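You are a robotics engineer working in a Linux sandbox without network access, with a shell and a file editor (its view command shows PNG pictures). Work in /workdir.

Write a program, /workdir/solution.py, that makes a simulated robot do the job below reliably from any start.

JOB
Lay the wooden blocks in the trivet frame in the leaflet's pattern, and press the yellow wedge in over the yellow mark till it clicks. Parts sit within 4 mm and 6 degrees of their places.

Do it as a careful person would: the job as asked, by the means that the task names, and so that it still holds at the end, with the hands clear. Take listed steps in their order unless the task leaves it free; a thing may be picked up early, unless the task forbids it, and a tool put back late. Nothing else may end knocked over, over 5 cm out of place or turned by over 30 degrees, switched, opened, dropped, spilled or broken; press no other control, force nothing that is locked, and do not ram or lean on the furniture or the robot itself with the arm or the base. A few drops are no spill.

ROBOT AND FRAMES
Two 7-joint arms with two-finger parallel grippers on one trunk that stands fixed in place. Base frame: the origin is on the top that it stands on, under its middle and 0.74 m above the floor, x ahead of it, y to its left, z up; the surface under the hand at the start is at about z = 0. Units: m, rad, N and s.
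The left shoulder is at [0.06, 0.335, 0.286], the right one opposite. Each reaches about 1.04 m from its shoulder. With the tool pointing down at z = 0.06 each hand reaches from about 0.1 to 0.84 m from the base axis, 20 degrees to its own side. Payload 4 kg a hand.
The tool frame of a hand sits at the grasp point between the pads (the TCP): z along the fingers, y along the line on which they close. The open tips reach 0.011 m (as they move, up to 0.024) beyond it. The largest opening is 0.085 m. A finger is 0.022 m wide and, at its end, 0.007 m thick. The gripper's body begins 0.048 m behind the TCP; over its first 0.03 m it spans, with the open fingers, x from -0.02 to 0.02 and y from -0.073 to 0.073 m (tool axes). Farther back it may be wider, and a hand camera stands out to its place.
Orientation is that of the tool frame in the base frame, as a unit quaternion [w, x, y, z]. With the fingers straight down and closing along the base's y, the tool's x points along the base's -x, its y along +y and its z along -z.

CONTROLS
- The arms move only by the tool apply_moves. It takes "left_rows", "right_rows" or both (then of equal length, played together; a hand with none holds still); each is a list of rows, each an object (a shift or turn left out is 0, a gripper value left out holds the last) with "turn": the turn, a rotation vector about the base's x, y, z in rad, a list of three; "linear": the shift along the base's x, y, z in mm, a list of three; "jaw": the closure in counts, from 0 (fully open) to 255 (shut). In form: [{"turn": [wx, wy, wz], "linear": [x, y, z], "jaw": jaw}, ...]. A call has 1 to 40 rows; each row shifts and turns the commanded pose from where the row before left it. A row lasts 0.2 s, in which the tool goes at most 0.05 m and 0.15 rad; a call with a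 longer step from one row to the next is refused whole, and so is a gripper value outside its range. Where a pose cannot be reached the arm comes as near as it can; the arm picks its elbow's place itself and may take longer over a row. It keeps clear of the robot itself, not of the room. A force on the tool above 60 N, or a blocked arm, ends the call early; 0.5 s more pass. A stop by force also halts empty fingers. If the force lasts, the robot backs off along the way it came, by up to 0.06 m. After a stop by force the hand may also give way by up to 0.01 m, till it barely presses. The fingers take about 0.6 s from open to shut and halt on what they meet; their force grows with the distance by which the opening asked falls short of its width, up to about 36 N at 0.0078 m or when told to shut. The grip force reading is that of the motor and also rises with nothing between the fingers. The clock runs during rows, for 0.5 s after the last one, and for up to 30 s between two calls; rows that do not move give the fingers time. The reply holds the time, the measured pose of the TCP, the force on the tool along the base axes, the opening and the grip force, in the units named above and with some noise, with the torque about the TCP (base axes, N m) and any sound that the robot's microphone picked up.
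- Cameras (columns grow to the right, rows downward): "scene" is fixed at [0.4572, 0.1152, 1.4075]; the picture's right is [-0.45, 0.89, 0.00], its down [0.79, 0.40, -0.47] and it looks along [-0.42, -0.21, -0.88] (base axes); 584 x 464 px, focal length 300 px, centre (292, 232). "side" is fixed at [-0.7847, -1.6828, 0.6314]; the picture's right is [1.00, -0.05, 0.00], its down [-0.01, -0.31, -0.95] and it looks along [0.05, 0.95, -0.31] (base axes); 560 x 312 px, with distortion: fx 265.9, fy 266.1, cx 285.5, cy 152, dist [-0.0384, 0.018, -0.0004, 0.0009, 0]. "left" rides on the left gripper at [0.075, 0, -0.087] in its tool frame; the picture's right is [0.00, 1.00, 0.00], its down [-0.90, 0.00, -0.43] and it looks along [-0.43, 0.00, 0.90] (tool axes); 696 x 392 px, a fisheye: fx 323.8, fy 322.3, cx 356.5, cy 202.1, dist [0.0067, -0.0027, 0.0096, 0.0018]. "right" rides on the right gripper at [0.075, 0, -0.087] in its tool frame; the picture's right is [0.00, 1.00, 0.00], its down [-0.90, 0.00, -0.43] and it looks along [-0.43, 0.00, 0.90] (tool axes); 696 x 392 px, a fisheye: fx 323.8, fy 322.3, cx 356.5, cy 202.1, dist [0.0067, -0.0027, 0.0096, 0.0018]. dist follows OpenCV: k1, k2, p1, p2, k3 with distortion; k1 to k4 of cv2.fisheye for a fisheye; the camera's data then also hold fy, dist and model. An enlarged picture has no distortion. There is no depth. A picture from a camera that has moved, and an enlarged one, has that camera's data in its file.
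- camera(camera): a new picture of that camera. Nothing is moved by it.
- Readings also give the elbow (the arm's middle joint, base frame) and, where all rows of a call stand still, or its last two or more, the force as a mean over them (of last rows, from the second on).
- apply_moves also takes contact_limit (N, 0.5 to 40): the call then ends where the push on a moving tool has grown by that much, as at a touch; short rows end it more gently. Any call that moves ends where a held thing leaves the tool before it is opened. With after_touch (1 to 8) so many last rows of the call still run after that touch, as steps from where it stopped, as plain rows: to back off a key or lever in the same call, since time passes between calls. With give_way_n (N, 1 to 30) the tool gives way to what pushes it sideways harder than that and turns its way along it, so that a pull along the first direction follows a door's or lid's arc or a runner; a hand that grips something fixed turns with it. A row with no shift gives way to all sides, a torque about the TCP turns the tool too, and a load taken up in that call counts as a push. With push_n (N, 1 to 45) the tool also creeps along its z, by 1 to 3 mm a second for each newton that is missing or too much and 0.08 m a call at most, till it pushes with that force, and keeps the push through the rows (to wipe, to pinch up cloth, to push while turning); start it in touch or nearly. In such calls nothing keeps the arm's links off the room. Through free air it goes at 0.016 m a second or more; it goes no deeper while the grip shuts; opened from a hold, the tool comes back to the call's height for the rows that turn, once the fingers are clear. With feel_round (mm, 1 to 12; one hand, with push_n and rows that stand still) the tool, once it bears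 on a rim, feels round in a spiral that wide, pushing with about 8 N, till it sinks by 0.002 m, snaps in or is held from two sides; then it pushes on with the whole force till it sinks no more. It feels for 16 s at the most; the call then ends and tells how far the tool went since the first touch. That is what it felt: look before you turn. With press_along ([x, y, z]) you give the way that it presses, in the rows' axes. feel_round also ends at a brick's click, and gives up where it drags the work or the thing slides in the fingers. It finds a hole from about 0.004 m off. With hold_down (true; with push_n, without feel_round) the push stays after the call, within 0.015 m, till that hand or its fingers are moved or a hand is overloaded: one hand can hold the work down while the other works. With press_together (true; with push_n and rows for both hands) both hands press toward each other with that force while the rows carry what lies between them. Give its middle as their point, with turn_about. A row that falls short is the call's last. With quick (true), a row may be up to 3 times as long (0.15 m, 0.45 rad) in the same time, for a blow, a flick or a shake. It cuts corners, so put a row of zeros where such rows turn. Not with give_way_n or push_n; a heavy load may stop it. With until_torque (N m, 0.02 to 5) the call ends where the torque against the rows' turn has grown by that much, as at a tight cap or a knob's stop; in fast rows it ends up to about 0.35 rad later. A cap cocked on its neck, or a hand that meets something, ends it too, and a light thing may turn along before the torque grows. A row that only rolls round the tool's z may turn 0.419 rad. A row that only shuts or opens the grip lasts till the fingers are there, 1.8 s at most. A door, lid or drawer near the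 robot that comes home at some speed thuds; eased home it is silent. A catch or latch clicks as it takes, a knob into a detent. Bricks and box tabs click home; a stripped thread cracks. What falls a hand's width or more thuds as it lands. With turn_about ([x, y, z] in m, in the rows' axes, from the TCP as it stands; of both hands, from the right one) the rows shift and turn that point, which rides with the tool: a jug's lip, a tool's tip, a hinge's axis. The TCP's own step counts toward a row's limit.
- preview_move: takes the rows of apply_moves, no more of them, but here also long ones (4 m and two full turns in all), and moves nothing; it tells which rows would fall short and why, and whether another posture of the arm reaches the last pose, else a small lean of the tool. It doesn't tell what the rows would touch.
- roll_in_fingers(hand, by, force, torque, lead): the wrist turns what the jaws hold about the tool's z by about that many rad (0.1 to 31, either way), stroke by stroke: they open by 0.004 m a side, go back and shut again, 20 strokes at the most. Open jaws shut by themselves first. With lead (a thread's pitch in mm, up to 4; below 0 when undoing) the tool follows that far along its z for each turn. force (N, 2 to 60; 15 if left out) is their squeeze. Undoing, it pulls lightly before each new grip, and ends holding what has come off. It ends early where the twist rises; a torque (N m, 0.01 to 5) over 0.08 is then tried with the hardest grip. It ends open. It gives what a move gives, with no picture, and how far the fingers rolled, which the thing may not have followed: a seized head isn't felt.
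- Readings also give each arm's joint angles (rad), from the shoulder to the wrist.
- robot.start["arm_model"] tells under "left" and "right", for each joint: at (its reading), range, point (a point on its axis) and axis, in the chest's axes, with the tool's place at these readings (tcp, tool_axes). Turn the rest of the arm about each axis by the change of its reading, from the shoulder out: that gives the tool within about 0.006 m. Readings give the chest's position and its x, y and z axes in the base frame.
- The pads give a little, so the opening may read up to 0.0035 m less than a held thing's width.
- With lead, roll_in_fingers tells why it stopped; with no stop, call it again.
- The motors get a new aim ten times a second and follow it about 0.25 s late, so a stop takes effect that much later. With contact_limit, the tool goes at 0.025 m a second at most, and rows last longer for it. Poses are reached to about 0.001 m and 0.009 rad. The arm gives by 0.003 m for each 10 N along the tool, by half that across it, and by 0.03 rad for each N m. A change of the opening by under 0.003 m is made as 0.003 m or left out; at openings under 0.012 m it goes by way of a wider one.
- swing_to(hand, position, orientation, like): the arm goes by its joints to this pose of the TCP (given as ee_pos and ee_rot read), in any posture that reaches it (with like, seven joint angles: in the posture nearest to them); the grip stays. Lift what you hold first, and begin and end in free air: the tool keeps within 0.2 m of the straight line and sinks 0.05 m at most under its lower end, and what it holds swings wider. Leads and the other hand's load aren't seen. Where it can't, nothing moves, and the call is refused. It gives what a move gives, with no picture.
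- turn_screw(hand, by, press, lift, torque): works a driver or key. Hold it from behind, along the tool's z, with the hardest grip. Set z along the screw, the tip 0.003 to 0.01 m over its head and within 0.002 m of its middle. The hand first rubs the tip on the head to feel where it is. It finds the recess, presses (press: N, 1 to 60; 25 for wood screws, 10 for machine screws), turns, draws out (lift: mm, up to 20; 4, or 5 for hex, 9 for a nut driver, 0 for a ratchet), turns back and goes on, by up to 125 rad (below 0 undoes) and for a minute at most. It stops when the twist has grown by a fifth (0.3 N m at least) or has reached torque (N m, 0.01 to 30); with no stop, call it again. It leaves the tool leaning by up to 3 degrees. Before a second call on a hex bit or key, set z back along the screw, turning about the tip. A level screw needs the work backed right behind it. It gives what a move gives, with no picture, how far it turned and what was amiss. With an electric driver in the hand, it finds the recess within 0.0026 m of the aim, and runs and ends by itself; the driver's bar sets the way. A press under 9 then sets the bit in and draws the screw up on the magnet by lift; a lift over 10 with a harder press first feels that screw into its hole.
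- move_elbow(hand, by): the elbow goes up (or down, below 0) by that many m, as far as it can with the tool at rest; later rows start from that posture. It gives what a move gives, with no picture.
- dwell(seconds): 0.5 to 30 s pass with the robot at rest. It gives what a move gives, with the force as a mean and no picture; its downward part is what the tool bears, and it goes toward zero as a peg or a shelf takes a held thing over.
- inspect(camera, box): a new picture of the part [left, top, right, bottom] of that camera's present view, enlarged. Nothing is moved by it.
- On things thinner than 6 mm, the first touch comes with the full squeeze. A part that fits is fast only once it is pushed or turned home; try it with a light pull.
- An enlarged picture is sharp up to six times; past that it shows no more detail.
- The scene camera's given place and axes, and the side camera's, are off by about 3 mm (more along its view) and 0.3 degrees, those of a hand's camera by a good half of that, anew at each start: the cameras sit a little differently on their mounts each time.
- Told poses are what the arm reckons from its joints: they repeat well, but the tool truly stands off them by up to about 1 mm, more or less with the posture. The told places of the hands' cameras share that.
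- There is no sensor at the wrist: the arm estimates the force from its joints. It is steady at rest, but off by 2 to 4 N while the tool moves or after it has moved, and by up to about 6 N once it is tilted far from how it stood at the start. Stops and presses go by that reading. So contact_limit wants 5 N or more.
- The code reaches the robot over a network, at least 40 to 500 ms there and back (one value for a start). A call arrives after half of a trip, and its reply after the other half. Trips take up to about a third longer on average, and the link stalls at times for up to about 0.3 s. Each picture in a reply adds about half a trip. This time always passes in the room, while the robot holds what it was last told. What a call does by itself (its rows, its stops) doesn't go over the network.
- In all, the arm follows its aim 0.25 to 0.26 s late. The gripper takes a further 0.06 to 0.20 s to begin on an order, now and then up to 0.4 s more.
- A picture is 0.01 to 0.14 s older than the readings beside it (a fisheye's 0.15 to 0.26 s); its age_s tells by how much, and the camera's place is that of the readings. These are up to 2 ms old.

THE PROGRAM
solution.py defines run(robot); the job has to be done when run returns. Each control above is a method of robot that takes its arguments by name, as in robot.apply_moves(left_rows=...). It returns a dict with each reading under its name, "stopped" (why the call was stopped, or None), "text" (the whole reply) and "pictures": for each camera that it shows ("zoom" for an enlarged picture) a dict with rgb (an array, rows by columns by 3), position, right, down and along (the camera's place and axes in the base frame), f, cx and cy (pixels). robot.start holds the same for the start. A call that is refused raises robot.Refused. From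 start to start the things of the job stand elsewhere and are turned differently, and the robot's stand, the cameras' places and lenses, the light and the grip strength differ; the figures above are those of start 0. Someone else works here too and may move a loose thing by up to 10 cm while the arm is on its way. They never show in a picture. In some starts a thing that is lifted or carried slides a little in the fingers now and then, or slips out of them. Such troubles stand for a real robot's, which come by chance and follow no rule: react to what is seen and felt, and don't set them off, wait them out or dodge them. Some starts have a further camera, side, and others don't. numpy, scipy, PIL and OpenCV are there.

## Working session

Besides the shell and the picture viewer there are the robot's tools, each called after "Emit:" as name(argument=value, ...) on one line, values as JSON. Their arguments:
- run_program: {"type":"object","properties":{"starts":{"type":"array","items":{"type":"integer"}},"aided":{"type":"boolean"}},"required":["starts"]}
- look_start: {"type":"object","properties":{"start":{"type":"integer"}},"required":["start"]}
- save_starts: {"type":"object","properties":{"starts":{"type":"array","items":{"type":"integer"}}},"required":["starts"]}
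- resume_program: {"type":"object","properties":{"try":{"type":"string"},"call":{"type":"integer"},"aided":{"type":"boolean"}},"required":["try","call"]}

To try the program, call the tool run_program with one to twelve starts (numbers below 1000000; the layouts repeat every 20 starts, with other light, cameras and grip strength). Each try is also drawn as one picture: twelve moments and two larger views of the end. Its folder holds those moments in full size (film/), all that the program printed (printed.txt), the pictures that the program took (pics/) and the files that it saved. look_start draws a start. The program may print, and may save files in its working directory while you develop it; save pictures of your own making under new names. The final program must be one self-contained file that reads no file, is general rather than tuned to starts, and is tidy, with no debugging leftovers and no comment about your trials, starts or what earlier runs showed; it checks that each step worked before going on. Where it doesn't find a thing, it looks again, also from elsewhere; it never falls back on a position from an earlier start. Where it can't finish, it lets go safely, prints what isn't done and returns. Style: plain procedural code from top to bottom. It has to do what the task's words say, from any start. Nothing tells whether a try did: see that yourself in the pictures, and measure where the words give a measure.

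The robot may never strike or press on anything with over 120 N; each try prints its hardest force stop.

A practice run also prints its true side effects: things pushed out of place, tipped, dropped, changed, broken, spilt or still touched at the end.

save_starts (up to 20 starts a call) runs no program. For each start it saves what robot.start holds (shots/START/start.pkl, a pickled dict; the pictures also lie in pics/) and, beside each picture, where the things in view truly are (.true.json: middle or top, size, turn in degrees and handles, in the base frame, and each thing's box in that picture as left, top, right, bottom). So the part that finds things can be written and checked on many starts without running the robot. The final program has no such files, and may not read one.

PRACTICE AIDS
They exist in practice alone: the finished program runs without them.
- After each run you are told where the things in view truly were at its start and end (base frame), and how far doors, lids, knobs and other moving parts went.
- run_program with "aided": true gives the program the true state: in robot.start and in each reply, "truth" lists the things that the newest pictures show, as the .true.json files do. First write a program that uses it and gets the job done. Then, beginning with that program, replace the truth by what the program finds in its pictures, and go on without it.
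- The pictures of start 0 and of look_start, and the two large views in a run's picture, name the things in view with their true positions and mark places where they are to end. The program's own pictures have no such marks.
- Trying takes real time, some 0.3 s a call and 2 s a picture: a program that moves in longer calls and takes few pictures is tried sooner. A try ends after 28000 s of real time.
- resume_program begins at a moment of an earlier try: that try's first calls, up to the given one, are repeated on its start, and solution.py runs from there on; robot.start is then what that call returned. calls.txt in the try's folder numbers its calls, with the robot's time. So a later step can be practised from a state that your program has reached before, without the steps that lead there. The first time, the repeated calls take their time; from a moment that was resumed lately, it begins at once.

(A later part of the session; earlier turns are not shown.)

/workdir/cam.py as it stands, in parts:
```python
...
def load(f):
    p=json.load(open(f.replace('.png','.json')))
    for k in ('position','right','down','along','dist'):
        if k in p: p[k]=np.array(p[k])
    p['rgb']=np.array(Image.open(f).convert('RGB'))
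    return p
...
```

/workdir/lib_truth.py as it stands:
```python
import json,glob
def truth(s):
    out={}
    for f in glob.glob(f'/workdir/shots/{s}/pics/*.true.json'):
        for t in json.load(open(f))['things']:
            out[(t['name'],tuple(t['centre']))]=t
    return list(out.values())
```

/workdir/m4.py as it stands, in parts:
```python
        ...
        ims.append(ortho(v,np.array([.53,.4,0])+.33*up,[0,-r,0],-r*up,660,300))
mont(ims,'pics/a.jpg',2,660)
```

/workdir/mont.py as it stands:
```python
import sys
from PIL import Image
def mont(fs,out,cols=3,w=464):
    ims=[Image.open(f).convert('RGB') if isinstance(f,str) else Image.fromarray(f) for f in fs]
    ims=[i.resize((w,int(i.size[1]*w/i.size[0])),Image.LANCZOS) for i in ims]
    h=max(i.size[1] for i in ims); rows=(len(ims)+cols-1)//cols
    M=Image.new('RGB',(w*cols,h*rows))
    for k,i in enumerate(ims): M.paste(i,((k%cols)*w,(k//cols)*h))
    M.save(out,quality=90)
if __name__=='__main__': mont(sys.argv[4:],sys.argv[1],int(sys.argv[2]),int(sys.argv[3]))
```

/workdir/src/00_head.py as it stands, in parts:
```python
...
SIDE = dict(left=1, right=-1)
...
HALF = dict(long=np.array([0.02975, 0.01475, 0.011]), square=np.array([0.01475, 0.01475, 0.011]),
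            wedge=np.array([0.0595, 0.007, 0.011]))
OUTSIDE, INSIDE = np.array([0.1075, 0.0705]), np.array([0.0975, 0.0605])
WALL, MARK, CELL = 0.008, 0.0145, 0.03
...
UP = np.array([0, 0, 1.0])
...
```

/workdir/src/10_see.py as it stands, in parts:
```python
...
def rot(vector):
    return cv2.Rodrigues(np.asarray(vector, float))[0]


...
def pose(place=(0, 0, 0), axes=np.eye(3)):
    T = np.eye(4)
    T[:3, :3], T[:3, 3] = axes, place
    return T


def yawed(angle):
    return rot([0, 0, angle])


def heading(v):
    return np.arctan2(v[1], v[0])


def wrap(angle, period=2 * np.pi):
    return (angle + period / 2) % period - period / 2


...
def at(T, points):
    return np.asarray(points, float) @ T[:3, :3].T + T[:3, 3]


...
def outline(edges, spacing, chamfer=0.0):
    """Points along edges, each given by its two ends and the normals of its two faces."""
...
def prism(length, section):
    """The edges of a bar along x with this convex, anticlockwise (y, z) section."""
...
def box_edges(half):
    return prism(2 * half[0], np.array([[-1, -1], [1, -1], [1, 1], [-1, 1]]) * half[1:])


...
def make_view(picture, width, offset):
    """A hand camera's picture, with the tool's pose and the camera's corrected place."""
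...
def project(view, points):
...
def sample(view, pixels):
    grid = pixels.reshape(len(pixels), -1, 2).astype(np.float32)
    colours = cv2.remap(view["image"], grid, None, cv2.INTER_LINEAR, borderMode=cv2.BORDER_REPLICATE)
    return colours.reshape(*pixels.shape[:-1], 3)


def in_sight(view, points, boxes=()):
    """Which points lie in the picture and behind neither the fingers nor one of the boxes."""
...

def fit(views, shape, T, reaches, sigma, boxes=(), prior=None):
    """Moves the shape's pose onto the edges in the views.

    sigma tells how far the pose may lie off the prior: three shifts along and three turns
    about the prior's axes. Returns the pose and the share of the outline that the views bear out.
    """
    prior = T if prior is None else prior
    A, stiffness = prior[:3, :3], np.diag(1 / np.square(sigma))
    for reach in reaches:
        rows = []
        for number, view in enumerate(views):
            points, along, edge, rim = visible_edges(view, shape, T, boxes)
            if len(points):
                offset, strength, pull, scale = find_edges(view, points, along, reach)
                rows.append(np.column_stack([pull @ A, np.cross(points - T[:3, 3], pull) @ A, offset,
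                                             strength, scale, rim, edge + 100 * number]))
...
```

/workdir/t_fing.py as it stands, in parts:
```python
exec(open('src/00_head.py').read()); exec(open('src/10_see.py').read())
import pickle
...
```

```bash
cd /workdir && cat > src/30_find.py <<'E'
# ---------------------------------------------------------------- finding things

PITCH = 0.002
GRID = np.stack(np.meshgrid(np.arange(0, 0.6, PITCH), np.arange(-0.7, 0.6, PITCH), 0.02, indexing="ij"), -1)[:, :, 0]
REACHES = [0.006, 0.004, 0.003, 0.002, 0.0015, 0.001, 0.0008]
FREE = [0.02] * 3 + [0.5] * 3
TAPER = np.array([[-0.004, -0.011], [0.004, -0.011], [0.007, -0.004], [0.007, 0.011], [-0.007, 0.011], [-0.007, -0.004]])


def frame_edges():
    edges = []
    for out in np.array([[1, 0, 0], [0, 1, 0], [-1, 0, 0], [0, -1, 0]]):
        along = np.cross(UP, out)
        for half, z, n1, n2 in ((OUTSIDE, WALL, UP, out), (OUTSIDE, -0.006, -UP, out),
                                (INSIDE, WALL, UP, -out), (INSIDE, 0, -out, -out)):
            size = np.r_[half, 0]
            edges.append(((out - along) * size + z * UP, (out + along) * size + z * UP, n1, n2))
    x, y = INSIDE - [MARK, 0]
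    return edges + [([x, -y, 0], [x, y, 0], UP, UP)]


SHAPE = dict(long=outline(box_edges(HALF["long"]), 0.003, 0.001), square=outline(box_edges(HALF["square"]), 0.003, 0.001),
             wedge=outline(prism(2 * HALF["wedge"][0], TAPER), 0.003, 0.0005), frame=outline(frame_edges(), 0.005, 0.0005))


def tones(rgb):
    """Colours as redness, yellowness and lightness, on a log scale."""
    return np.log(rgb + 5) @ np.array([[1, 0, 0], [-1, 1, 1], [0, -1, 0]], np.float32)


def board_grey(views):
    """Each camera's rendering of the grey board, the commonest colour in the middle of the table."""
    middle = GRID[110:220:3, 225:475:3].reshape(-1, 3)
    grey = {}
    for hand in SIDE:
        seen = np.vstack([tones(sample(view, project(view, middle)))[in_sight(view, middle)]
                          for view in views if view["name"] == hand])
        grey[hand] = np.median(seen[norm(seen[:, :2] - np.median(seen[:, :2], 0), axis=1) < 0.08], 0)
    return grey


def table_map(job, views):
    """The table from above, each spot taken mainly from the views most nearly over it."""
    total, weight = 0, 1e-9
    for view in views:
        seen = ndimage.distance_transform_edt(in_sight(view, GRID))
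        slant = norm(GRID[..., :2] - view["eye"][:2], axis=2) / view["eye"][2]
        share = (np.minimum(seen / 15, 1) * np.exp(-10 * slant))[..., None]
        total, weight = total + share * (tones(sample(view, project(view, GRID))) - job["grey"][view["name"]]), weight + share
    return (total / weight).astype(np.float32)


def surroundings(colours):
    return cv2.medianBlur(np.clip(128 + 60 * colours, 0, 255).astype(np.uint8), 51) / 60 - 128 / 60


def yellowness(colours):
    return colours[..., 1] - 1.2 * abs(colours[..., 0])


def matches(image, half, least, count):
    """Poses at which a rectangle of this half size stands out most in a map, the best first."""
    u, v = np.mgrid[-38:39, -38:39] * PITCH
    angles, scores = np.arange(18) * np.pi / 18, []
    for c, s in zip(np.cos(angles), np.sin(angles)):
        beyond = np.maximum(abs(u * c + v * s) - half[0], abs(v * c - u * s) - half[1])
        inner, ring = beyond < 0, (beyond > 0.003) & (beyond < 0.012)
        scores.append(cv2.filter2D(image.astype(np.float32), -1, inner / inner.sum() - ring / ring.sum()))
    best, angle = np.max(scores, 0), angles[np.argmax(scores, 0)]
    peaks = np.argwhere((best == ndimage.maximum_filter(best, 13)) & (best > least))
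    return [pose(GRID[i, j], yawed(angle[i, j])) for i, j in sorted(peaks, key=lambda p: -best[tuple(p)])[:count]]


def views_of(views, T, count=3):
    """The views that show a place best."""
    showing = [view for view in views if in_sight(view, at(T, 0.015 * np.r_[np.eye(3), -np.eye(3)])).mean() > 0.6]
    return sorted(showing, key=lambda view: norm(view["eye"] - T[:3, 3]))[:count]


def best_fit(views, kind, guesses, boxes=(), sigma=FREE):
    return max((fit(views, SHAPE[kind], T, REACHES, sigma, boxes) for T in guesses), key=lambda result: result[1])


def settle(views, kind, T, boxes=()):
    """A part's pose near a guess: as it is guessed if that fits well, else leaning or on its side."""
    first = best_fit(views, kind, [T], boxes)
    turns = [[0.45, 0, 0], [-0.45, 0, 0], [0, 0.35, 0], [0, -0.35, 0], [np.pi / 2, 0, 0], [0, 0, 0.4], [0, 0, -0.4]]
    if kind == "wedge":
        turns = [[k * np.pi / 2, 0, 0] for k in (1, 2, 3)]
    elif not 0.3 < first[1] < 0.8:
        return first
    elif kind == "square":
        turns.append([0, np.pi / 2, 0])
    second = best_fit(views, kind, [T @ pose(axes=rot(turn)) for turn in turns], boxes)
    return max(first, second, key=lambda result: result[1])


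def colour_at(job, views, points):
    seen = [tones(sample(view, project(view, points)))[in_sight(view, points)] - job["grey"][view["name"]] for view in views]
    return np.median(np.vstack(seen), 0) if sum(len(s) for s in seen) else np.zeros(3)


def top_points(T, half):
    """Points on the face of a box that looks up most."""
    axis = np.argmax(abs(T[2, :3]))
    spots = np.array(list(itertools.product(np.linspace(-0.6, 0.6, 5), repeat=2)))
    return at(T, np.insert(spots, axis, np.sign(T[2, axis]), 1) * half)


def find_frame(job, views, bars):
    """The frame, from the yellow bar that is its mark."""
    found = []
    for bar, side in itertools.product(bars, (1, -1)):
        guess = bar @ pose(axes=yawed(side * np.pi / 2)) @ pose([MARK / 2 - INSIDE[0], 0, 0])
        T, _ = fit(views_of(views, guess, 4), SHAPE["frame"], guess, [0.012, 0.012, 0.008], [0.02, 0.02, 0.003, 0.01, 0.01, 0.3])
        found.append(best_fit(views_of(views, T, 4), "frame", [T], laid_boxes(job, T), [0.02] * 3 + [0.03, 0.03, 0.3]))
    return max(found, key=lambda result: result[1], default=(None, 0))


def laid_boxes(job, frame):
    return [(frame @ slot["T"], HALF[slot["kind"]]) for slot in job["slots"] if slot["filled"]]


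def find_parts(job, views):
    colours = table_map(job, views)
    around = surroundings(colours)
    bars = matches(np.clip(yellowness(colours), 0, 0.7), HALF["wedge"], 0.12, 5)
    frame, quality = find_frame(job, views, bars)
    contrast = np.tanh(norm((colours - around) * [2, 2, 1], axis=2) / 0.5)
    guesses = [("wedge", T) for T in bars] + [(kind, T) for kind in ("long", "square") for T in matches(contrast, HALF[kind], 0.12, 40)]
    found = []
    for kind, guess in guesses:
        near = views_of(views, guess)
        T, q = settle(near, kind, guess)
        if q > 0.4:
            colour = colour_at(job, near, top_points(T, HALF[kind]))
            i, j = np.clip((guess[:2, 3] - GRID[0, 0, :2]) / PITCH, 0, None).astype(int)
            found.append(dict(kind=kind, T=T, quality=q, colour=colour, around=around[i, j]))
    return colours, contrast, frame, quality, found
E
cat > t6.py <<'E'
import sys,pickle,time,glob
exec(''.join(open(f'src/{f}.py').read() for f in('00_head','10_see','20_arms','30_find')))
from lib_truth import truth
from multiprocessing import Pool
from mont import mont
cv2.setNumThreads(1)
np.set_printoptions(precision=2,suppress=True,linewidth=150)
def loadv(s):
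    d=pickle.load(open(f'runs/008_start{s}/survey.pkl','rb'))
    return [dict(make_view(v,.085,d['offset'][v['name']])) for v in d['views']]
def one(s):
    V=loadv(s); job=dict(slots=[],grey=board_grey(V)); t=time.time()
    r=find_parts(job,V); return s,time.time()-t,r
if __name__=='__main__':
    R=Pool(8).map(one,[0,2,5,9,12,15,16,17]); pickle.dump(R,open('/tmp/r6.pkl','wb'))
    ims=[]
    for s,t,(colours,contrast,frame,fq,found) in R:
        tr=truth(s); f=[x for x in tr if 'frame' in x['name']][0]
        print(s,'t %.1f'%t,'frame q %.2f'%fq,(frame[:3,3]-f['centre'])*1000,round(np.degrees(heading(frame[:,0]))-f['yaw'],1))
        used=set(); line=[]
        for x in tr:
            k=x['name'].split()[0].replace('locking','wedge')
            if k=='trivet': continue
            c=[(p['quality'],i) for i,p in enumerate(found) if p['kind']==k and norm(p['T'][:3,3]-x['centre'])<.005]
            w=max([p['quality'] for p in found if p['kind']!=k and norm(p['T'][:3,3]-x['centre'])<.03],default=0)
            line.append('%s%.2f/%.2f'%(k[0],max(c)[0] if c else 0,w))
        print('  ',*line)
        print('   false',[(p['kind'][0],round(p['quality'],2),p['T'][:3,3].round(2).tolist()) for p in found if p['quality']>.5 and min(norm(p['T'][:3,3]-x['centre']) for x in tr)>.035])
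        L=colours@np.array([[1,0,0],[0,0,-1],[1,1,1.]]); im=np.clip(np.exp(L)*150,0,255).astype(np.uint8)
        ims+= [im[::-1,::-1].copy()]
    mont(ims,'pics/a.jpg',2,650)
E
nproc; python t6.py
```

```text
2
0 t 56.3 frame q 0.71 [-1.58 -0.03  2.34] -0.0
   l0.85/0.70 l0.00/0.00 l0.90/0.74 s0.00/0.00 l0.91/0.71 l0.83/0.64 s0.77/0.45 s0.90/0.46 l0.82/0.73 l0.76/0.00 s0.86/0.48 l0.00/0.00 l0.81/0.67 l0.81/0.68 w0.81/0.69
   false [('w', np.float64(0.8), [0.35, -0.04, 0.03]), ('l', np.float64(0.58), [0.53, -0.06, -0.03]), ('l', np.float64(0.69), [0.53, -0.17, -0.03]), ('l', np.float64(0.7), [0.54, 0.15, -0.05]), ('l', np.float64(0.57), [0.36, 0.0, 0.05]), ('l', np.float64(0.7), [0.53, -0.22, -0.03]), ('l', np.float64(0.51), [0.27, -0.57, 0.02]), ('l', np.float64(0.59), [0.57, 0.11, 0.02]), ('l', np.float64(0.52), [0.39, -0.5, 0.02]), ('s', np.float64(0.63), [0.41, -0.06, 0.01]), ('s', np.float64(0.65), [0.45, -0.14, 0.01]), ('s', np.float64(0.64), [0.35, -0.04, 0.06]), ('s', np.float64(0.51), [0.53, 0.18, -0.02]), ('s', np.float64(0.53), [0.27, -0.56, 0.02]), ('s', np.float64(0.51), [0.5, 0.11, 0.03]), ('s', np.float64(0.59), [0.53, -0.24, -0.02]), ('s', np.float64(0.6), [0.41, -0.49, 0.01])]
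2 t 52.8 frame q 0.80 [-0.28  0.6  -1.49] -0.2
   l0.83/0.69 l0.80/0.64 l0.86/0.70 s0.00/0.00 l0.84/0.66 l0.00/0.56 s0.73/0.00 s0.00/0.00 l0.84/0.69 l0.76/0.62 s0.81/0.54 l0.00/0.00 l0.90/0.74 l0.85/0.66 w0.82/0.00
   false [('w', np.float64(0.71), [0.19, -0.11, 0.01]), ('l', np.float64(0.61), [0.16, -0.12, 0.01]), ('l', np.float64(0.6), [0.23, -0.09, 0.02]), ('l', np.float64(0.66), [0.52, -0.18, -0.01]), ('l', np.float64(0.65), [0.52, 0.1, 0.0]), ('l', np.float64(0.66), [0.52, -0.26, -0.01]), ('s', np.float64(0.53), [0.24, -0.08, 0.01]), ('s', np.float64(0.54), [0.14, -0.13, 0.01]), ('s', np.float64(0.54), [0.52, -0.19, -0.01]), ('s', np.float64(0.57), [0.27, -0.61, 0.02]), ('s', np.float64(0.58), [0.51, -0.15, -0.0])]
5 t 54.3 frame q 0.80 [ 0.66  1.03 -0.08] -0.0
   l0.87/0.66 l0.80/0.60 l0.86/0.74 s0.00/0.00 l0.85/0.64 l0.85/0.73 s0.00/0.47 s0.89/0.00 l0.86/0.77 l0.80/0.59 s0.78/0.49 l0.75/0.71 l0.78/0.78 l0.84/0.64 w0.74/0.62
   false [('w', np.float64(0.73), [0.29, -0.22, 0.02]), ('l', np.float64(0.51), [0.33, -0.23, 0.01]), ('l', np.float64(0.68), [0.51, -0.02, 0.01]), ('l', np.float64(0.51), [0.35, -0.21, 0.01]), ('l', np.float64(0.59), [0.5, -0.31, 0.03]), ('l', np.float64(0.57), [0.27, -0.68, 0.01]), ('l', np.float64(0.62), [0.5, -0.1, 0.03]), ('l', np.float64(0.54), [0.49, -0.11, 0.01]), ('s', np.float64(0.61), [0.41, -0.1, 0.01]), ('s', np.float64(0.5), [0.23, -0.04, 0.01]), ('s', np.float64(0.57), [0.34, -0.04, 0.03]), ('s', np.float64(0.51), [0.34, -0.23, 0.01]), ('s', np.float64(0.58), [0.27, -0.67, 0.02]), ('s', np.float64(0.58), [0.51, -0.02, 0.01]), ('s', np.float64(0.51), [0.08, 0.38, 0.02])]
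9 t 54.3 frame q 0.69 [ 0.25 -1.37  1.94] 0.3
   l0.84/0.62 l0.77/0.70 l0.88/0.67 s0.00/0.00 l0.89/0.70 l0.87/0.66 s0.76/0.00 s0.86/0.49 l0.92/0.69 l0.81/0.66 s0.84/0.00 l0.80/0.72 l0.88/0.71 l0.92/0.70 w0.00/0.00
   false [('w', np.float64(0.94), [0.17, 0.03, 0.0]), ('l', np.float64(0.73), [0.44, 0.01, -0.02]), ('l', np.float64(0.75), [0.19, 0.03, 0.06]), ('l', np.float64(0.6), [0.17, 0.07, 0.01]), ('l', np.float64(0.59), [0.54, -0.06, -0.04]), ('l', np.float64(0.74), [0.15, -0.01, -0.04]), ('l', np.float64(0.5), [0.36, 0.07, 0.03]), ('l', np.float64(0.56), [0.56, 0.16, 0.04]), ('l', np.float64(0.56), [0.45, -0.6, 0.0]), ('s', np.float64(0.72), [0.43, -0.0, -0.01]), ('s', np.float64(0.62), [0.15, 0.04, -0.04]), ('s', np.float64(0.62), [0.46, 0.08, 0.01]), ('s', np.float64(0.52), [0.49, -0.06, 0.04]), ('s', np.float64(0.51), [0.17, 0.09, 0.01]), ('s', np.float64(0.57), [0.15, -0.03, -0.02]), ('s', np.float64(0.52), [0.36, 0.08, 0.01]), ('s', np.float64(0.51), [0.44, -0.45, 0.01])]
12 t 53.5 frame q 0.75 [ 0.01 -1.07 -1.57] -0.2
   l0.83/0.68 l0.90/0.00 l0.88/0.69 s0.00/0.44 l0.82/0.73 l0.00/0.67 s0.00/0.00 s0.84/0.00 l0.83/0.65 l0.83/0.64 s0.76/0.45 l0.00/0.65 l0.84/0.70 l0.75/0.69 w0.94/0.00
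   false [('w', np.float64(0.8), [0.3, -0.02, 0.01]), ('l', np.float64(0.54), [0.27, -0.04, 0.02]), ('l', np.float64(0.51), [0.34, -0.0, 0.02]), ('l', np.float64(0.69), [0.5, 0.08, 0.03]), ('l', np.float64(0.68), [0.51, -0.11, 0.01]), ('l', np.float64(0.52), [0.45, -0.51, -0.0]), ('s', np.float64(0.55), [0.36, 0.01, 0.02]), ('s', np.float64(0.57), [0.5, 0.08, 0.03]), ('s', np.float64(0.58), [0.51, -0.12, 0.01]), ('s', np.float64(0.61), [0.45, -0.48, 0.0]), ('s', np.float64(0.55), [0.41, -0.39, 0.03])]
15 t 55.9 frame q 0.52 [-1.2   1.15 -0.62] -0.3
   l0.82/0.63 l0.81/0.61 l0.87/0.68 s0.79/0.56 l0.82/0.69 l0.00/0.59 s0.75/0.42 s0.86/0.45 l0.83/0.68 l0.81/0.00 s0.86/0.50 l0.86/0.76 l0.84/0.65 l0.87/0.67 w0.81/0.78
   false [('w', np.float64(0.5), [0.31, -0.0, 0.02]), ('l', np.float64(0.61), [0.45, 0.11, 0.04]), ('l', np.float64(0.6), [0.4, -0.56, 0.0]), ('l', np.float64(0.64), [0.56, -0.2, 0.03]), ('l', np.float64(0.63), [0.39, -0.59, 0.0]), ('s', np.float64(0.7), [0.3, -0.12, 0.02]), ('s', np.float64(0.75), [0.29, -0.2, 0.01]), ('s', np.float64(0.53), [0.23, -0.6, 0.03]), ('s', np.float64(0.64), [0.39, -0.53, 0.0]), ('s', np.float64(0.56), [0.36, -0.44, 0.01])]
16 t 56.5 frame q 0.62 [-1.25  0.13 -0.08] 0.1
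   l0.80/0.59 l0.00/0.58 l0.77/0.68 s0.00/0.48 l0.82/0.67 l0.69/0.59 s0.68/0.00 s0.87/0.58 l0.00/0.61 l0.70/0.70 s0.78/0.00 l0.00/0.69 l0.71/0.66 l0.81/0.61 w0.58/0.48
   false [('w', np.float64(0.68), [0.28, -0.12, 0.02]), ('l', np.float64(0.64), [0.51, -0.13, 0.01]), ('l', np.float64(0.52), [0.33, -0.12, 0.01]), ('l', np.float64(0.55), [0.49, 0.13, 0.06]), ('l', np.float64(0.56), [0.45, -0.62, -0.01]), ('s', np.float64(0.76), [0.39, 0.09, 0.02]), ('s', np.float64(0.51), [0.34, -0.12, 0.01]), ('s', np.float64(0.57), [0.41, -0.49, 0.01])]
17 t 55.6 frame q 0.58 [-1.57  1.78  0.91] 0.1
   l0.77/0.66 l0.00/0.00 l0.00/0.70 s0.00/0.00 l0.82/0.70 l0.83/0.69 s0.00/0.45 s0.81/0.47 l0.80/0.69 l0.70/0.00 s0.86/0.51 l0.76/0.71 l0.89/0.68 l0.81/0.66 w0.48/0.00
   false [('w', np.float64(0.75), [0.24, -0.07, 0.01]), ('l', np.float64(0.53), [0.28, -0.07, 0.02]), ('l', np.float64(0.51), [0.2, -0.07, 0.02]), ('l', np.float64(0.53), [0.53, 0.15, 0.04]), ('l', np.float64(0.58), [0.4, -0.55, 0.0]), ('l', np.float64(0.64), [0.4, -0.59, 0.0]), ('s', np.float64(0.57), [0.34, -0.07, 0.02]), ('s', np.float64(0.54), [0.17, 0.11, 0.02]), ('s', np.float64(0.55), [0.23, -0.6, 0.03]), ('s', np.float64(0.65), [0.4, -0.53, 0.0]), ('s', np.float64(0.58), [0.36, -0.44, 0.01])]
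```

View /workdir/pics/a.jpg

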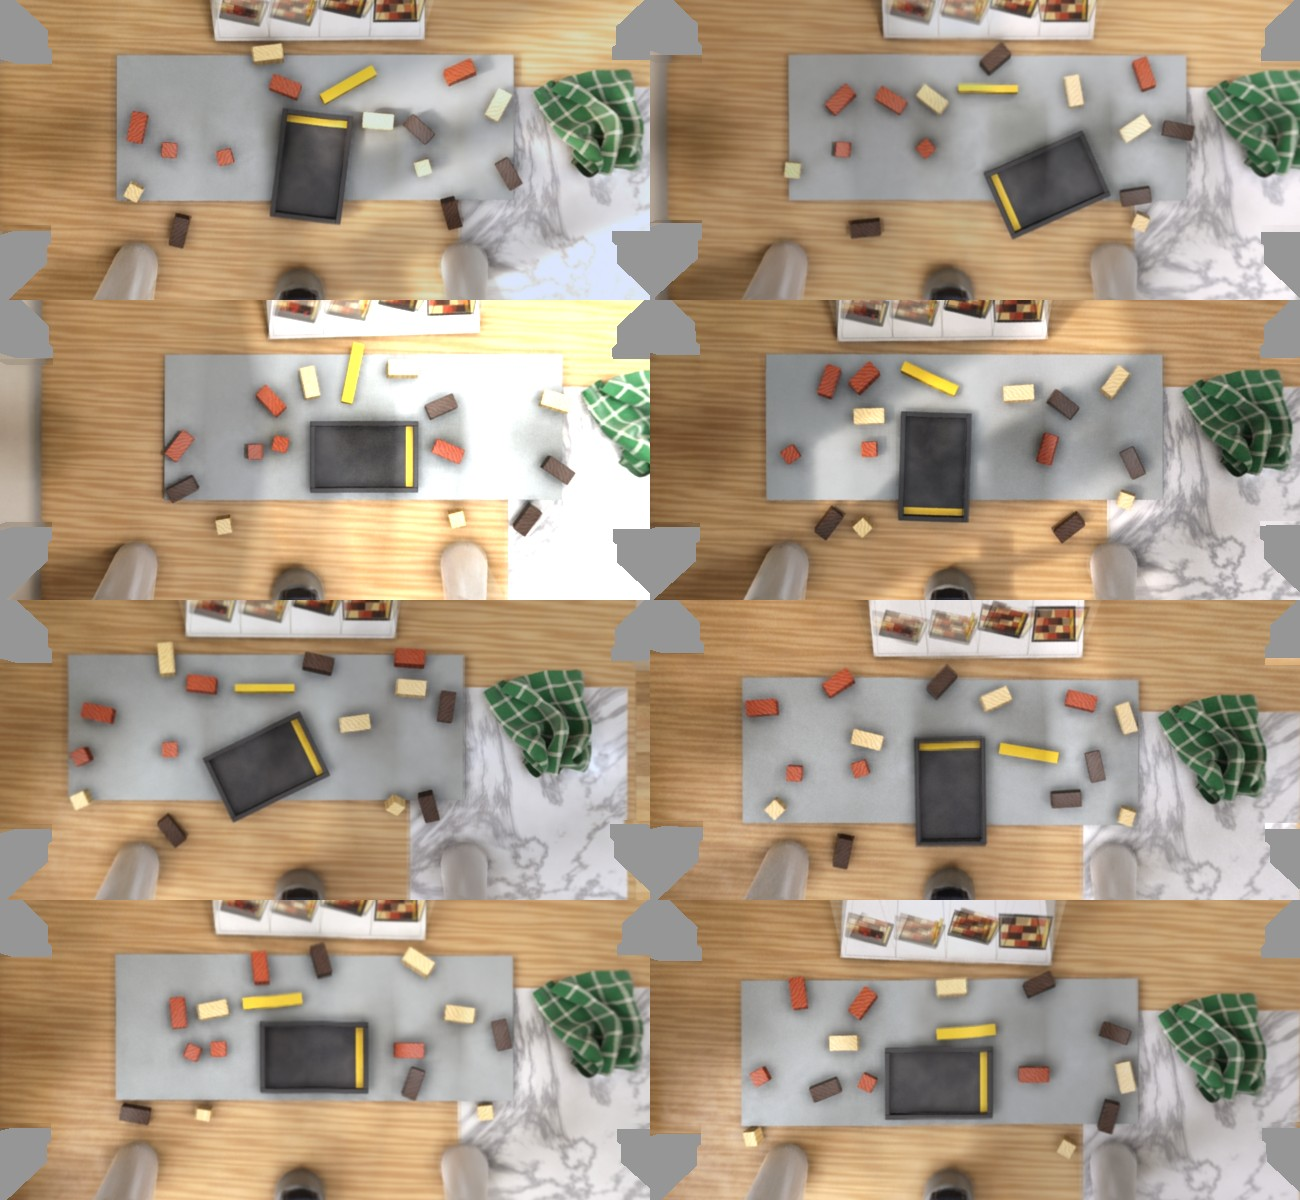

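```bash
cd /workdir && cat > t7.py <<'E'
exec(open('t6.py').read().split("if __name__")[0])
R=pickle.load(open('/tmp/r6.pkl','rb')); ims=[]
for s,t,(colours,contrast,frame,fq,found) in R:
    V=loadv(s)
    for x in truth(s):
        k=x['name'].split()[0].replace('locking','wedge')
        if k=='trivet': continue
        if not [p for p in found if p['kind']==k and norm(p['T'][:3,3]-x['centre'])<.005]:
            seeds=matches(contrast,HALF[k],0.0,200); d=[norm(T[:2,3]-x['centre'][:2]) for T in seeds]
            T0=pose(x['centre'],yawed(np.radians(x['yaw']))); T,q=fit(views_of(V,T0),SHAPE[k],T0,REACHES[3:],[.002]*3+[.05]*3)
            near=[(round(float(p['quality']),2),((p['T'][:3,3]-x['centre'])*1000).round().tolist()) for p in found if p['kind']==k and norm(p['T'][:3,3]-x['centre'])<.04]
            print(s,x['name'][:11],'seed#',np.argmin(d),'%.3f'%min(d),'trueq %.2f'%q,near)
    ims.append((contrast[::-1,::-1]*255).astype(np.uint8))
mont(ims[:4],'pics/a.jpg',2,650)
E
python t7.py
```

```text
0 long maple  seed# 125 0.046 trueq 0.81 []
0 square mapl seed# 46 0.006 trueq 0.83 []
0 long maple  seed# 35 0.011 trueq 0.78 []
2 square mapl seed# 56 0.004 trueq 0.81 []
2 long walnut seed# 29 0.012 trueq 0.68 []
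2 square cher seed# 3 0.002 trueq 0.53 [(0.64, [2.0, -1.0, 11.0])]
2 long maple  seed# 19 0.003 trueq 0.52 [(0.65, [6.0, 0.0, -14.0])]
5 square mapl seed# 44 0.007 trueq 0.72 []
5 square mapl seed# 63 0.008 trueq 0.78 []
9 square mapl seed# 43 0.006 trueq 0.70 []
9 locking wed seed# 0 0.005 trueq 0.09 [(0.72, [12.0, 2.0, -29.0])]
12 square mapl seed# 60 0.002 trueq 0.76 []
12 long walnut seed# 10 0.002 trueq 0.93 [(0.94, [3.0, -1.0, -6.0])]
12 square mapl seed# 31 0.011 trueq 0.45 []
12 long maple  seed# 37 0.013 trueq 0.78 []
15 long walnut seed# 20 0.005 trueq 0.50 [(0.67, [-6.0, 1.0, 19.0])]
16 long maple  seed# 33 0.010 trueq 0.74 []
16 square mapl seed# 32 0.012 trueq 0.22 [(0.49, [10.0, -2.0, 1.0])]
16 long walnut seed# 19 0.010 trueq 0.79 [(0.4, [7.0, -0.0, 1.0])]
16 long maple  seed# 5 0.001 trueq 0.62 [(0.8, [4.0, 3.0, -2.0])]
17 long maple  seed# 37 0.009 trueq 0.57 []
17 long cherry seed# 2 0.000 trueq 0.72 [(0.75, [-3.0, -1.0, -12.0])]
17 square mapl seed# 43 0.016 trueq 0.59 []
17 square mapl seed# 15 0.036 trueq 0.60 []
```

View /workdir/pics/a.jpg

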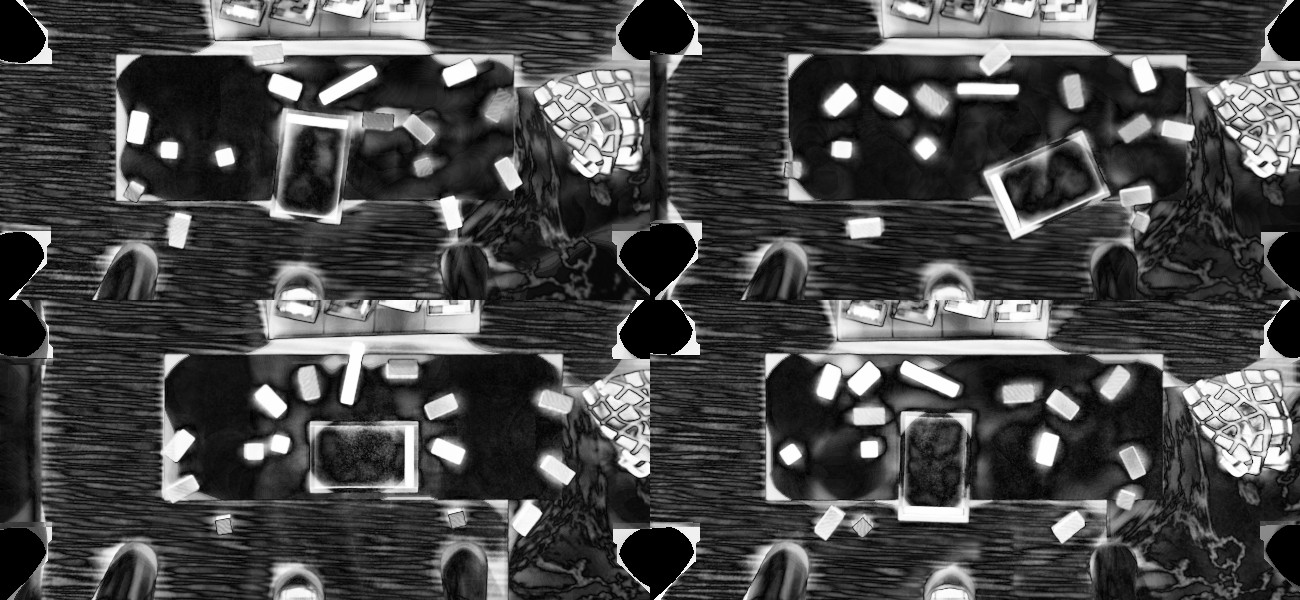

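```bash
cd /workdir && cat > dbg.py <<'E'
import numpy as np, cv2
def crop(ns,view,shape,T,half=45,scale=4,boxes=()):
    P,_,_,rim=ns['visible_edges'](view,shape,T,boxes); c=ns['project'](view,T[:3,3])
    M=np.array([[scale,0,(half-c[0])*scale],[0,scale,(half-c[1])*scale]],float)
    im=cv2.warpAffine(view['rgb'],M,(int(2*half*scale),)*2,flags=cv2.INTER_CUBIC)
    for p,r in zip(ns['project'](view,P),rim):
        cv2.circle(im,tuple(np.round((M@np.r_[p,1])*8).astype(int).tolist()),9,(0,255,0) if r else (0,100,255),-1,cv2.LINE_AA,3)
    return im
E
cat > t7.py <<'E'
exec(open('t6.py').read().split("if __name__")[0])
from dbg import crop
ims=[]
for s in (0,2,5,9,12,15,16,17): print(s,{h:o*1000 for h,o in pickle.load(open(f'runs/008_start{s}/survey.pkl','rb'))['offset'].items()})
for s,k,c,yaw in((2,'long',[.398,.033,.021],53),(15,'long',[.432,.015,.021],137),(16,'long',[.377,.171,.021],-79),(17,'long',[.25,-.17,.021],-91)):
    T=pose(c,yawed(np.radians(yaw)))
    for v in views_of(loadv(s),T): ims.append(crop(globals(),v,SHAPE[k],T,40,3)); print(v['name'],v['eye'].round(2),end=' ')
mont(ims,'pics/a.jpg',6,240)
E
python t7.py
```

```text
0 {'left': array([ 0.85, -1.09, -0.9 ]), 'right': array([-0.28,  0.53,  1.03])}
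2 {'left': array([ 0.4 ,  2.19, -0.18]), 'right': array([-1.17,  0.27,  0.63])}
5 {'left': array([-0.35,  0.6 , -0.5 ]), 'right': array([ 0.27, -0.37,  0.32])}
9 {'left': array([0.63, 1.34, 1.22]), 'right': array([-0.37, -0.77, -0.29])}
12 {'left': array([ 1.61, -0.51, -0.95]), 'right': array([ 0.81, -1.09, -2.65])}
15 {'left': array([-1.71,  0.97,  1.69]), 'right': array([ 1.78, -0.9 ,  0.86])}
16 {'left': array([-0.54,  0.74,  0.93]), 'right': array([ 2.  , -1.22,  2.23])}
17 {'left': array([-0.77, -0.75,  1.38]), 'right': array([ 0.05, -0.48,  0.71])}
right [0.31 0.02 0.4 ] left [ 0.31 -0.02  0.4 ] right [0.31 0.03 0.4 ] left [ 0.31 -0.02  0.4 ] left [0.31 0.12 0.4 ] left [ 0.31 -0.02  0.4 ] right [ 0.31 -0.12  0.4 ] right [0.31 0.02 0.4 ] 
```

View /workdir/pics/a.jpg

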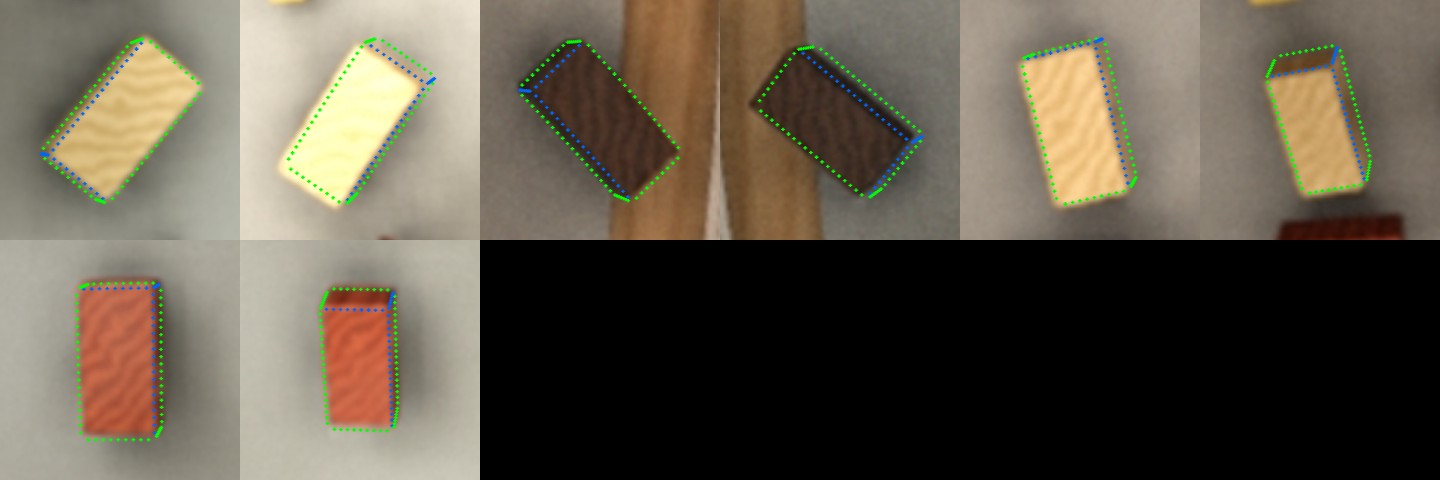

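```bash
cd /workdir && python - <<'E'
s=open('src/30_find.py').read()
a=s.index('def matches('); b=s.index('def colour_at(')
s=s[:a]+'''def matches(image, half, count):
    """Poses at which a rectangle of this half size differs from what lies on each of its sides, the best first."""
    rows, columns = image.shape[:2]
    size, (long, short) = int(np.hypot(rows, columns)), np.round(half[:2] / PITCH).astype(int)
    angles, scores = np.arange(0, 90 if long == short else 180, 10), []
    for angle in angles:
        M = cv2.getRotationMatrix2D((columns / 2, rows / 2), -float(angle), 1)
        M[:, 2] += (size - columns) / 2, (size - rows) / 2
        turned = cv2.warpAffine(image, M, (size, size))
        end, side = cv2.blur(turned, (2 * short - 3, 3)), cv2.blur(turned, (3, 2 * long - 3))
        steps = [np.sqrt(cv2.transform((np.roll(strip, s * (far - 3), axis) - np.roll(strip, s * (far + 3), axis)) ** 2,
                                       np.ones((1, 3))))
                 for strip, far, axis in ((end, long, 0), (side, short, 1)) for s in (-1, 1)]
        inner = cv2.blur(turned, (2 * short - 3, 2 * long - 3))
        spread = cv2.transform(cv2.blur(turned ** 2, (2 * short - 3, 2 * long - 3)) - inner ** 2, np.ones((1, 3)))
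        score = 4 / sum(1 / (step + 0.01) for step in steps) / np.sqrt(abs(spread) + 0.1 ** 2)
        scores.append(cv2.warpAffine(score, M, (columns, rows), flags=cv2.INTER_LINEAR | cv2.WARP_INVERSE_MAP))
    best, angle = np.max(scores, 0), np.radians(angles)[np.argmax(scores, 0)]
    peaks = np.argwhere(best == ndimage.maximum_filter(best, 15))
    return [pose(GRID[i, j], yawed(angle[i, j])) for i, j in sorted(peaks, key=lambda p: -best[tuple(p)])[:count]]


def views_of(views, T, count=3):
    """The views that show a place best, all from one camera."""
    around = at(T, 0.015 * np.r_[np.eye(3), -np.eye(3)])
    showing = sorted((view for view in views if in_sight(view, around).mean() > 0.8),
                     key=lambda view: norm(view["eye"] - T[:3, 3]))
    cameras = [[view for view in showing if view["name"] == hand][:count] for hand in SIDE]
    return max(cameras, key=lambda mine: sum(norm(view["eye"] - T[:3, 3]) ** -4 for view in mine[:2]))


def best_fit(views, kind, guesses, sigma, boxes=()):
    return max((fit(views, SHAPE[kind], T, REACHES, sigma, boxes) for T in guesses), key=lambda result: result[1])


def settle(views, kind, T, boxes=()):
    """A part's pose near a guess: lying flat if that fits as well as any, else leaning or on its side."""
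    rolls = range(4) if kind == "wedge" else [0]
    T, quality = best_fit(views, kind, [T @ pose(axes=rot([k * np.pi / 2, 0, 0])) for k in rolls], FLAT, boxes)
    if 0.35 < quality < 0.8:
        turns = [[0.45, 0, 0], [-0.45, 0, 0], [0, 0.35, 0], [0, -0.35, 0], [np.pi / 2, 0, 0], [0, np.pi / 2, 0]]
        guesses = [T] + [T @ pose(axes=rot(turn)) for turn in turns[:dict(wedge=0, long=5, square=6)[kind]]]
        leaning, better = best_fit(views, kind, guesses, FREE, boxes)
        if better > quality + 0.06:
            return leaning, better - 0.06
    return T, quality


'''+s[b:]
s=s.replace("FREE = [0.02] * 3 + [0.5] * 3","FREE, FLAT = [0.01, 0.01, 0.002, 0.3, 0.3, 0.3], [0.01, 0.01, 0.002, 1e-4, 1e-4, 0.3]")
s=s.replace('[T], laid_boxes(job, T), [0.02] * 3 + [0.03, 0.03, 0.3]))','[T], [0.01, 0.01, 0.002, 0.003, 0.003, 0.3], laid_boxes(job, T)))')
a=s.index('    bars = matches'); b=s.index('    found = []\n    for kind, guess')
s=s[:a]+'''    bars = matches(np.clip(yellowness(colours), 0, 0.7)[..., None] * np.ones(3, np.float32), HALF["wedge"], 4)
    frame, quality = find_frame(job, views, bars)
    contrast = colours * np.array([1.5, 1.5, 1], np.float32)
    guesses = [("wedge", T) for T in bars] + [(kind, T) for kind in ("long", "square") for T in matches(contrast, HALF[kind], 30)]
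'''+s[b:]
open('src/30_find.py','w').write(s)
s=open('src/10_see.py').read()
s=s.replace('''    sigma tells how far the pose may lie off the prior: three shifts along and three turns
    about the prior's axes.''','''    sigma tells how far the pose may lie off the prior: three shifts along and three turns
    about the given axes.''').replace("boxes=(), prior=None):","boxes=(), prior=None, A=np.eye(3)):").replace("A, stiffness = prior[:3, :3], np.diag(1 / np.square(sigma))","stiffness = np.diag(1 / np.square(sigma))")
open('src/10_see.py','w').write(s)
E
cat > t7.py <<'E'
exec(open('t6.py').read().split("if __name__")[0])
for s in (0,2,5,9,12,15,16,17):
    V=loadv(s); job=dict(slots=[],grey=board_grey(V)); colours=table_map(job,V); t=time.time()
    contrast=colours * np.array([1.5, 1.5, 1], np.float32)
    S={k:matches(contrast,HALF[k],200) for k in('long','square')}
    S['wedge']=matches(np.clip(yellowness(colours), 0, 0.7)[..., None] * np.ones(3, np.float32), HALF["wedge"], 8)
    out=[]
    for x in truth(s):
        k=x['name'].split()[0].replace('locking','wedge'); c=np.array(x['centre'][:2]); yaw=np.radians(x['yaw'])
        if k=='trivet': k='wedge'; c=c+.09*np.array([np.cos(yaw),np.sin(yaw)]); yaw+=np.pi/2
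        d=[norm(T[:2,3]-c) for T in S[k]]; i=np.argmin(d); e=np.degrees(wrap(heading(S[k][i][:,0])-yaw,np.pi/(1+(k=='square'))))
        out.append(f'{k[0]}{i}'+('' if d[i]<.005 and abs(e)<8 else '(%d,%d)'%(d[i]*1000,e)))
    print(s,'%.1f'%(time.time()-t),*out)
E
python t7.py
```

```text
0 1.8 w1 l7 l5 l2 s3 l0 l12 s15 s0 l6 l8 s1 l3(5,3) l1 l4 w0(0,-90)
2 1.8 w1 l8 l6 l0 s2 l1 l7 s5 s0 l3 l5 s1 l4 l2 l9(5,0) w0(3,-90)
5 1.9 w1 l5 l7(5,0) l1 s2 l2 l8 s3 s0 l9 l6 s1 l4(5,-2) l0 l3 w0(1,-88)
9 2.0 w0 l14 l6 l5 s4 l0 l7 s10 s1 l8 l3 s0 l2 l1 l4 w1(1,-84)
12 2.1 w1 l3 l5 l2(5,3) s6(5,-5) l0 l6(6,2) s23(9,8) s1 l9 l4 s3(5,4) l7(6,4) l1 l8 w0(2,-90)
15 1.8 w1 l9 l6 l0 s6 l1(5,6) l7 s8(5,-2) s0 l3 l4 s2 l5 l2(6,-4) l8(7,-4) w0(2,-90)
16 2.0 w0 l6 l4 l7 s12(4,32) l1 l3 s4 s0 l8 l5 s1 l2 l0 l9 w1(1,-86)
17 2.1 w0 l10 l5 l2 s19(10,-5) l1 l6 s10 s3(7,1) l7 l4 s0 l8 l0 l3 w1(1,-84)
```

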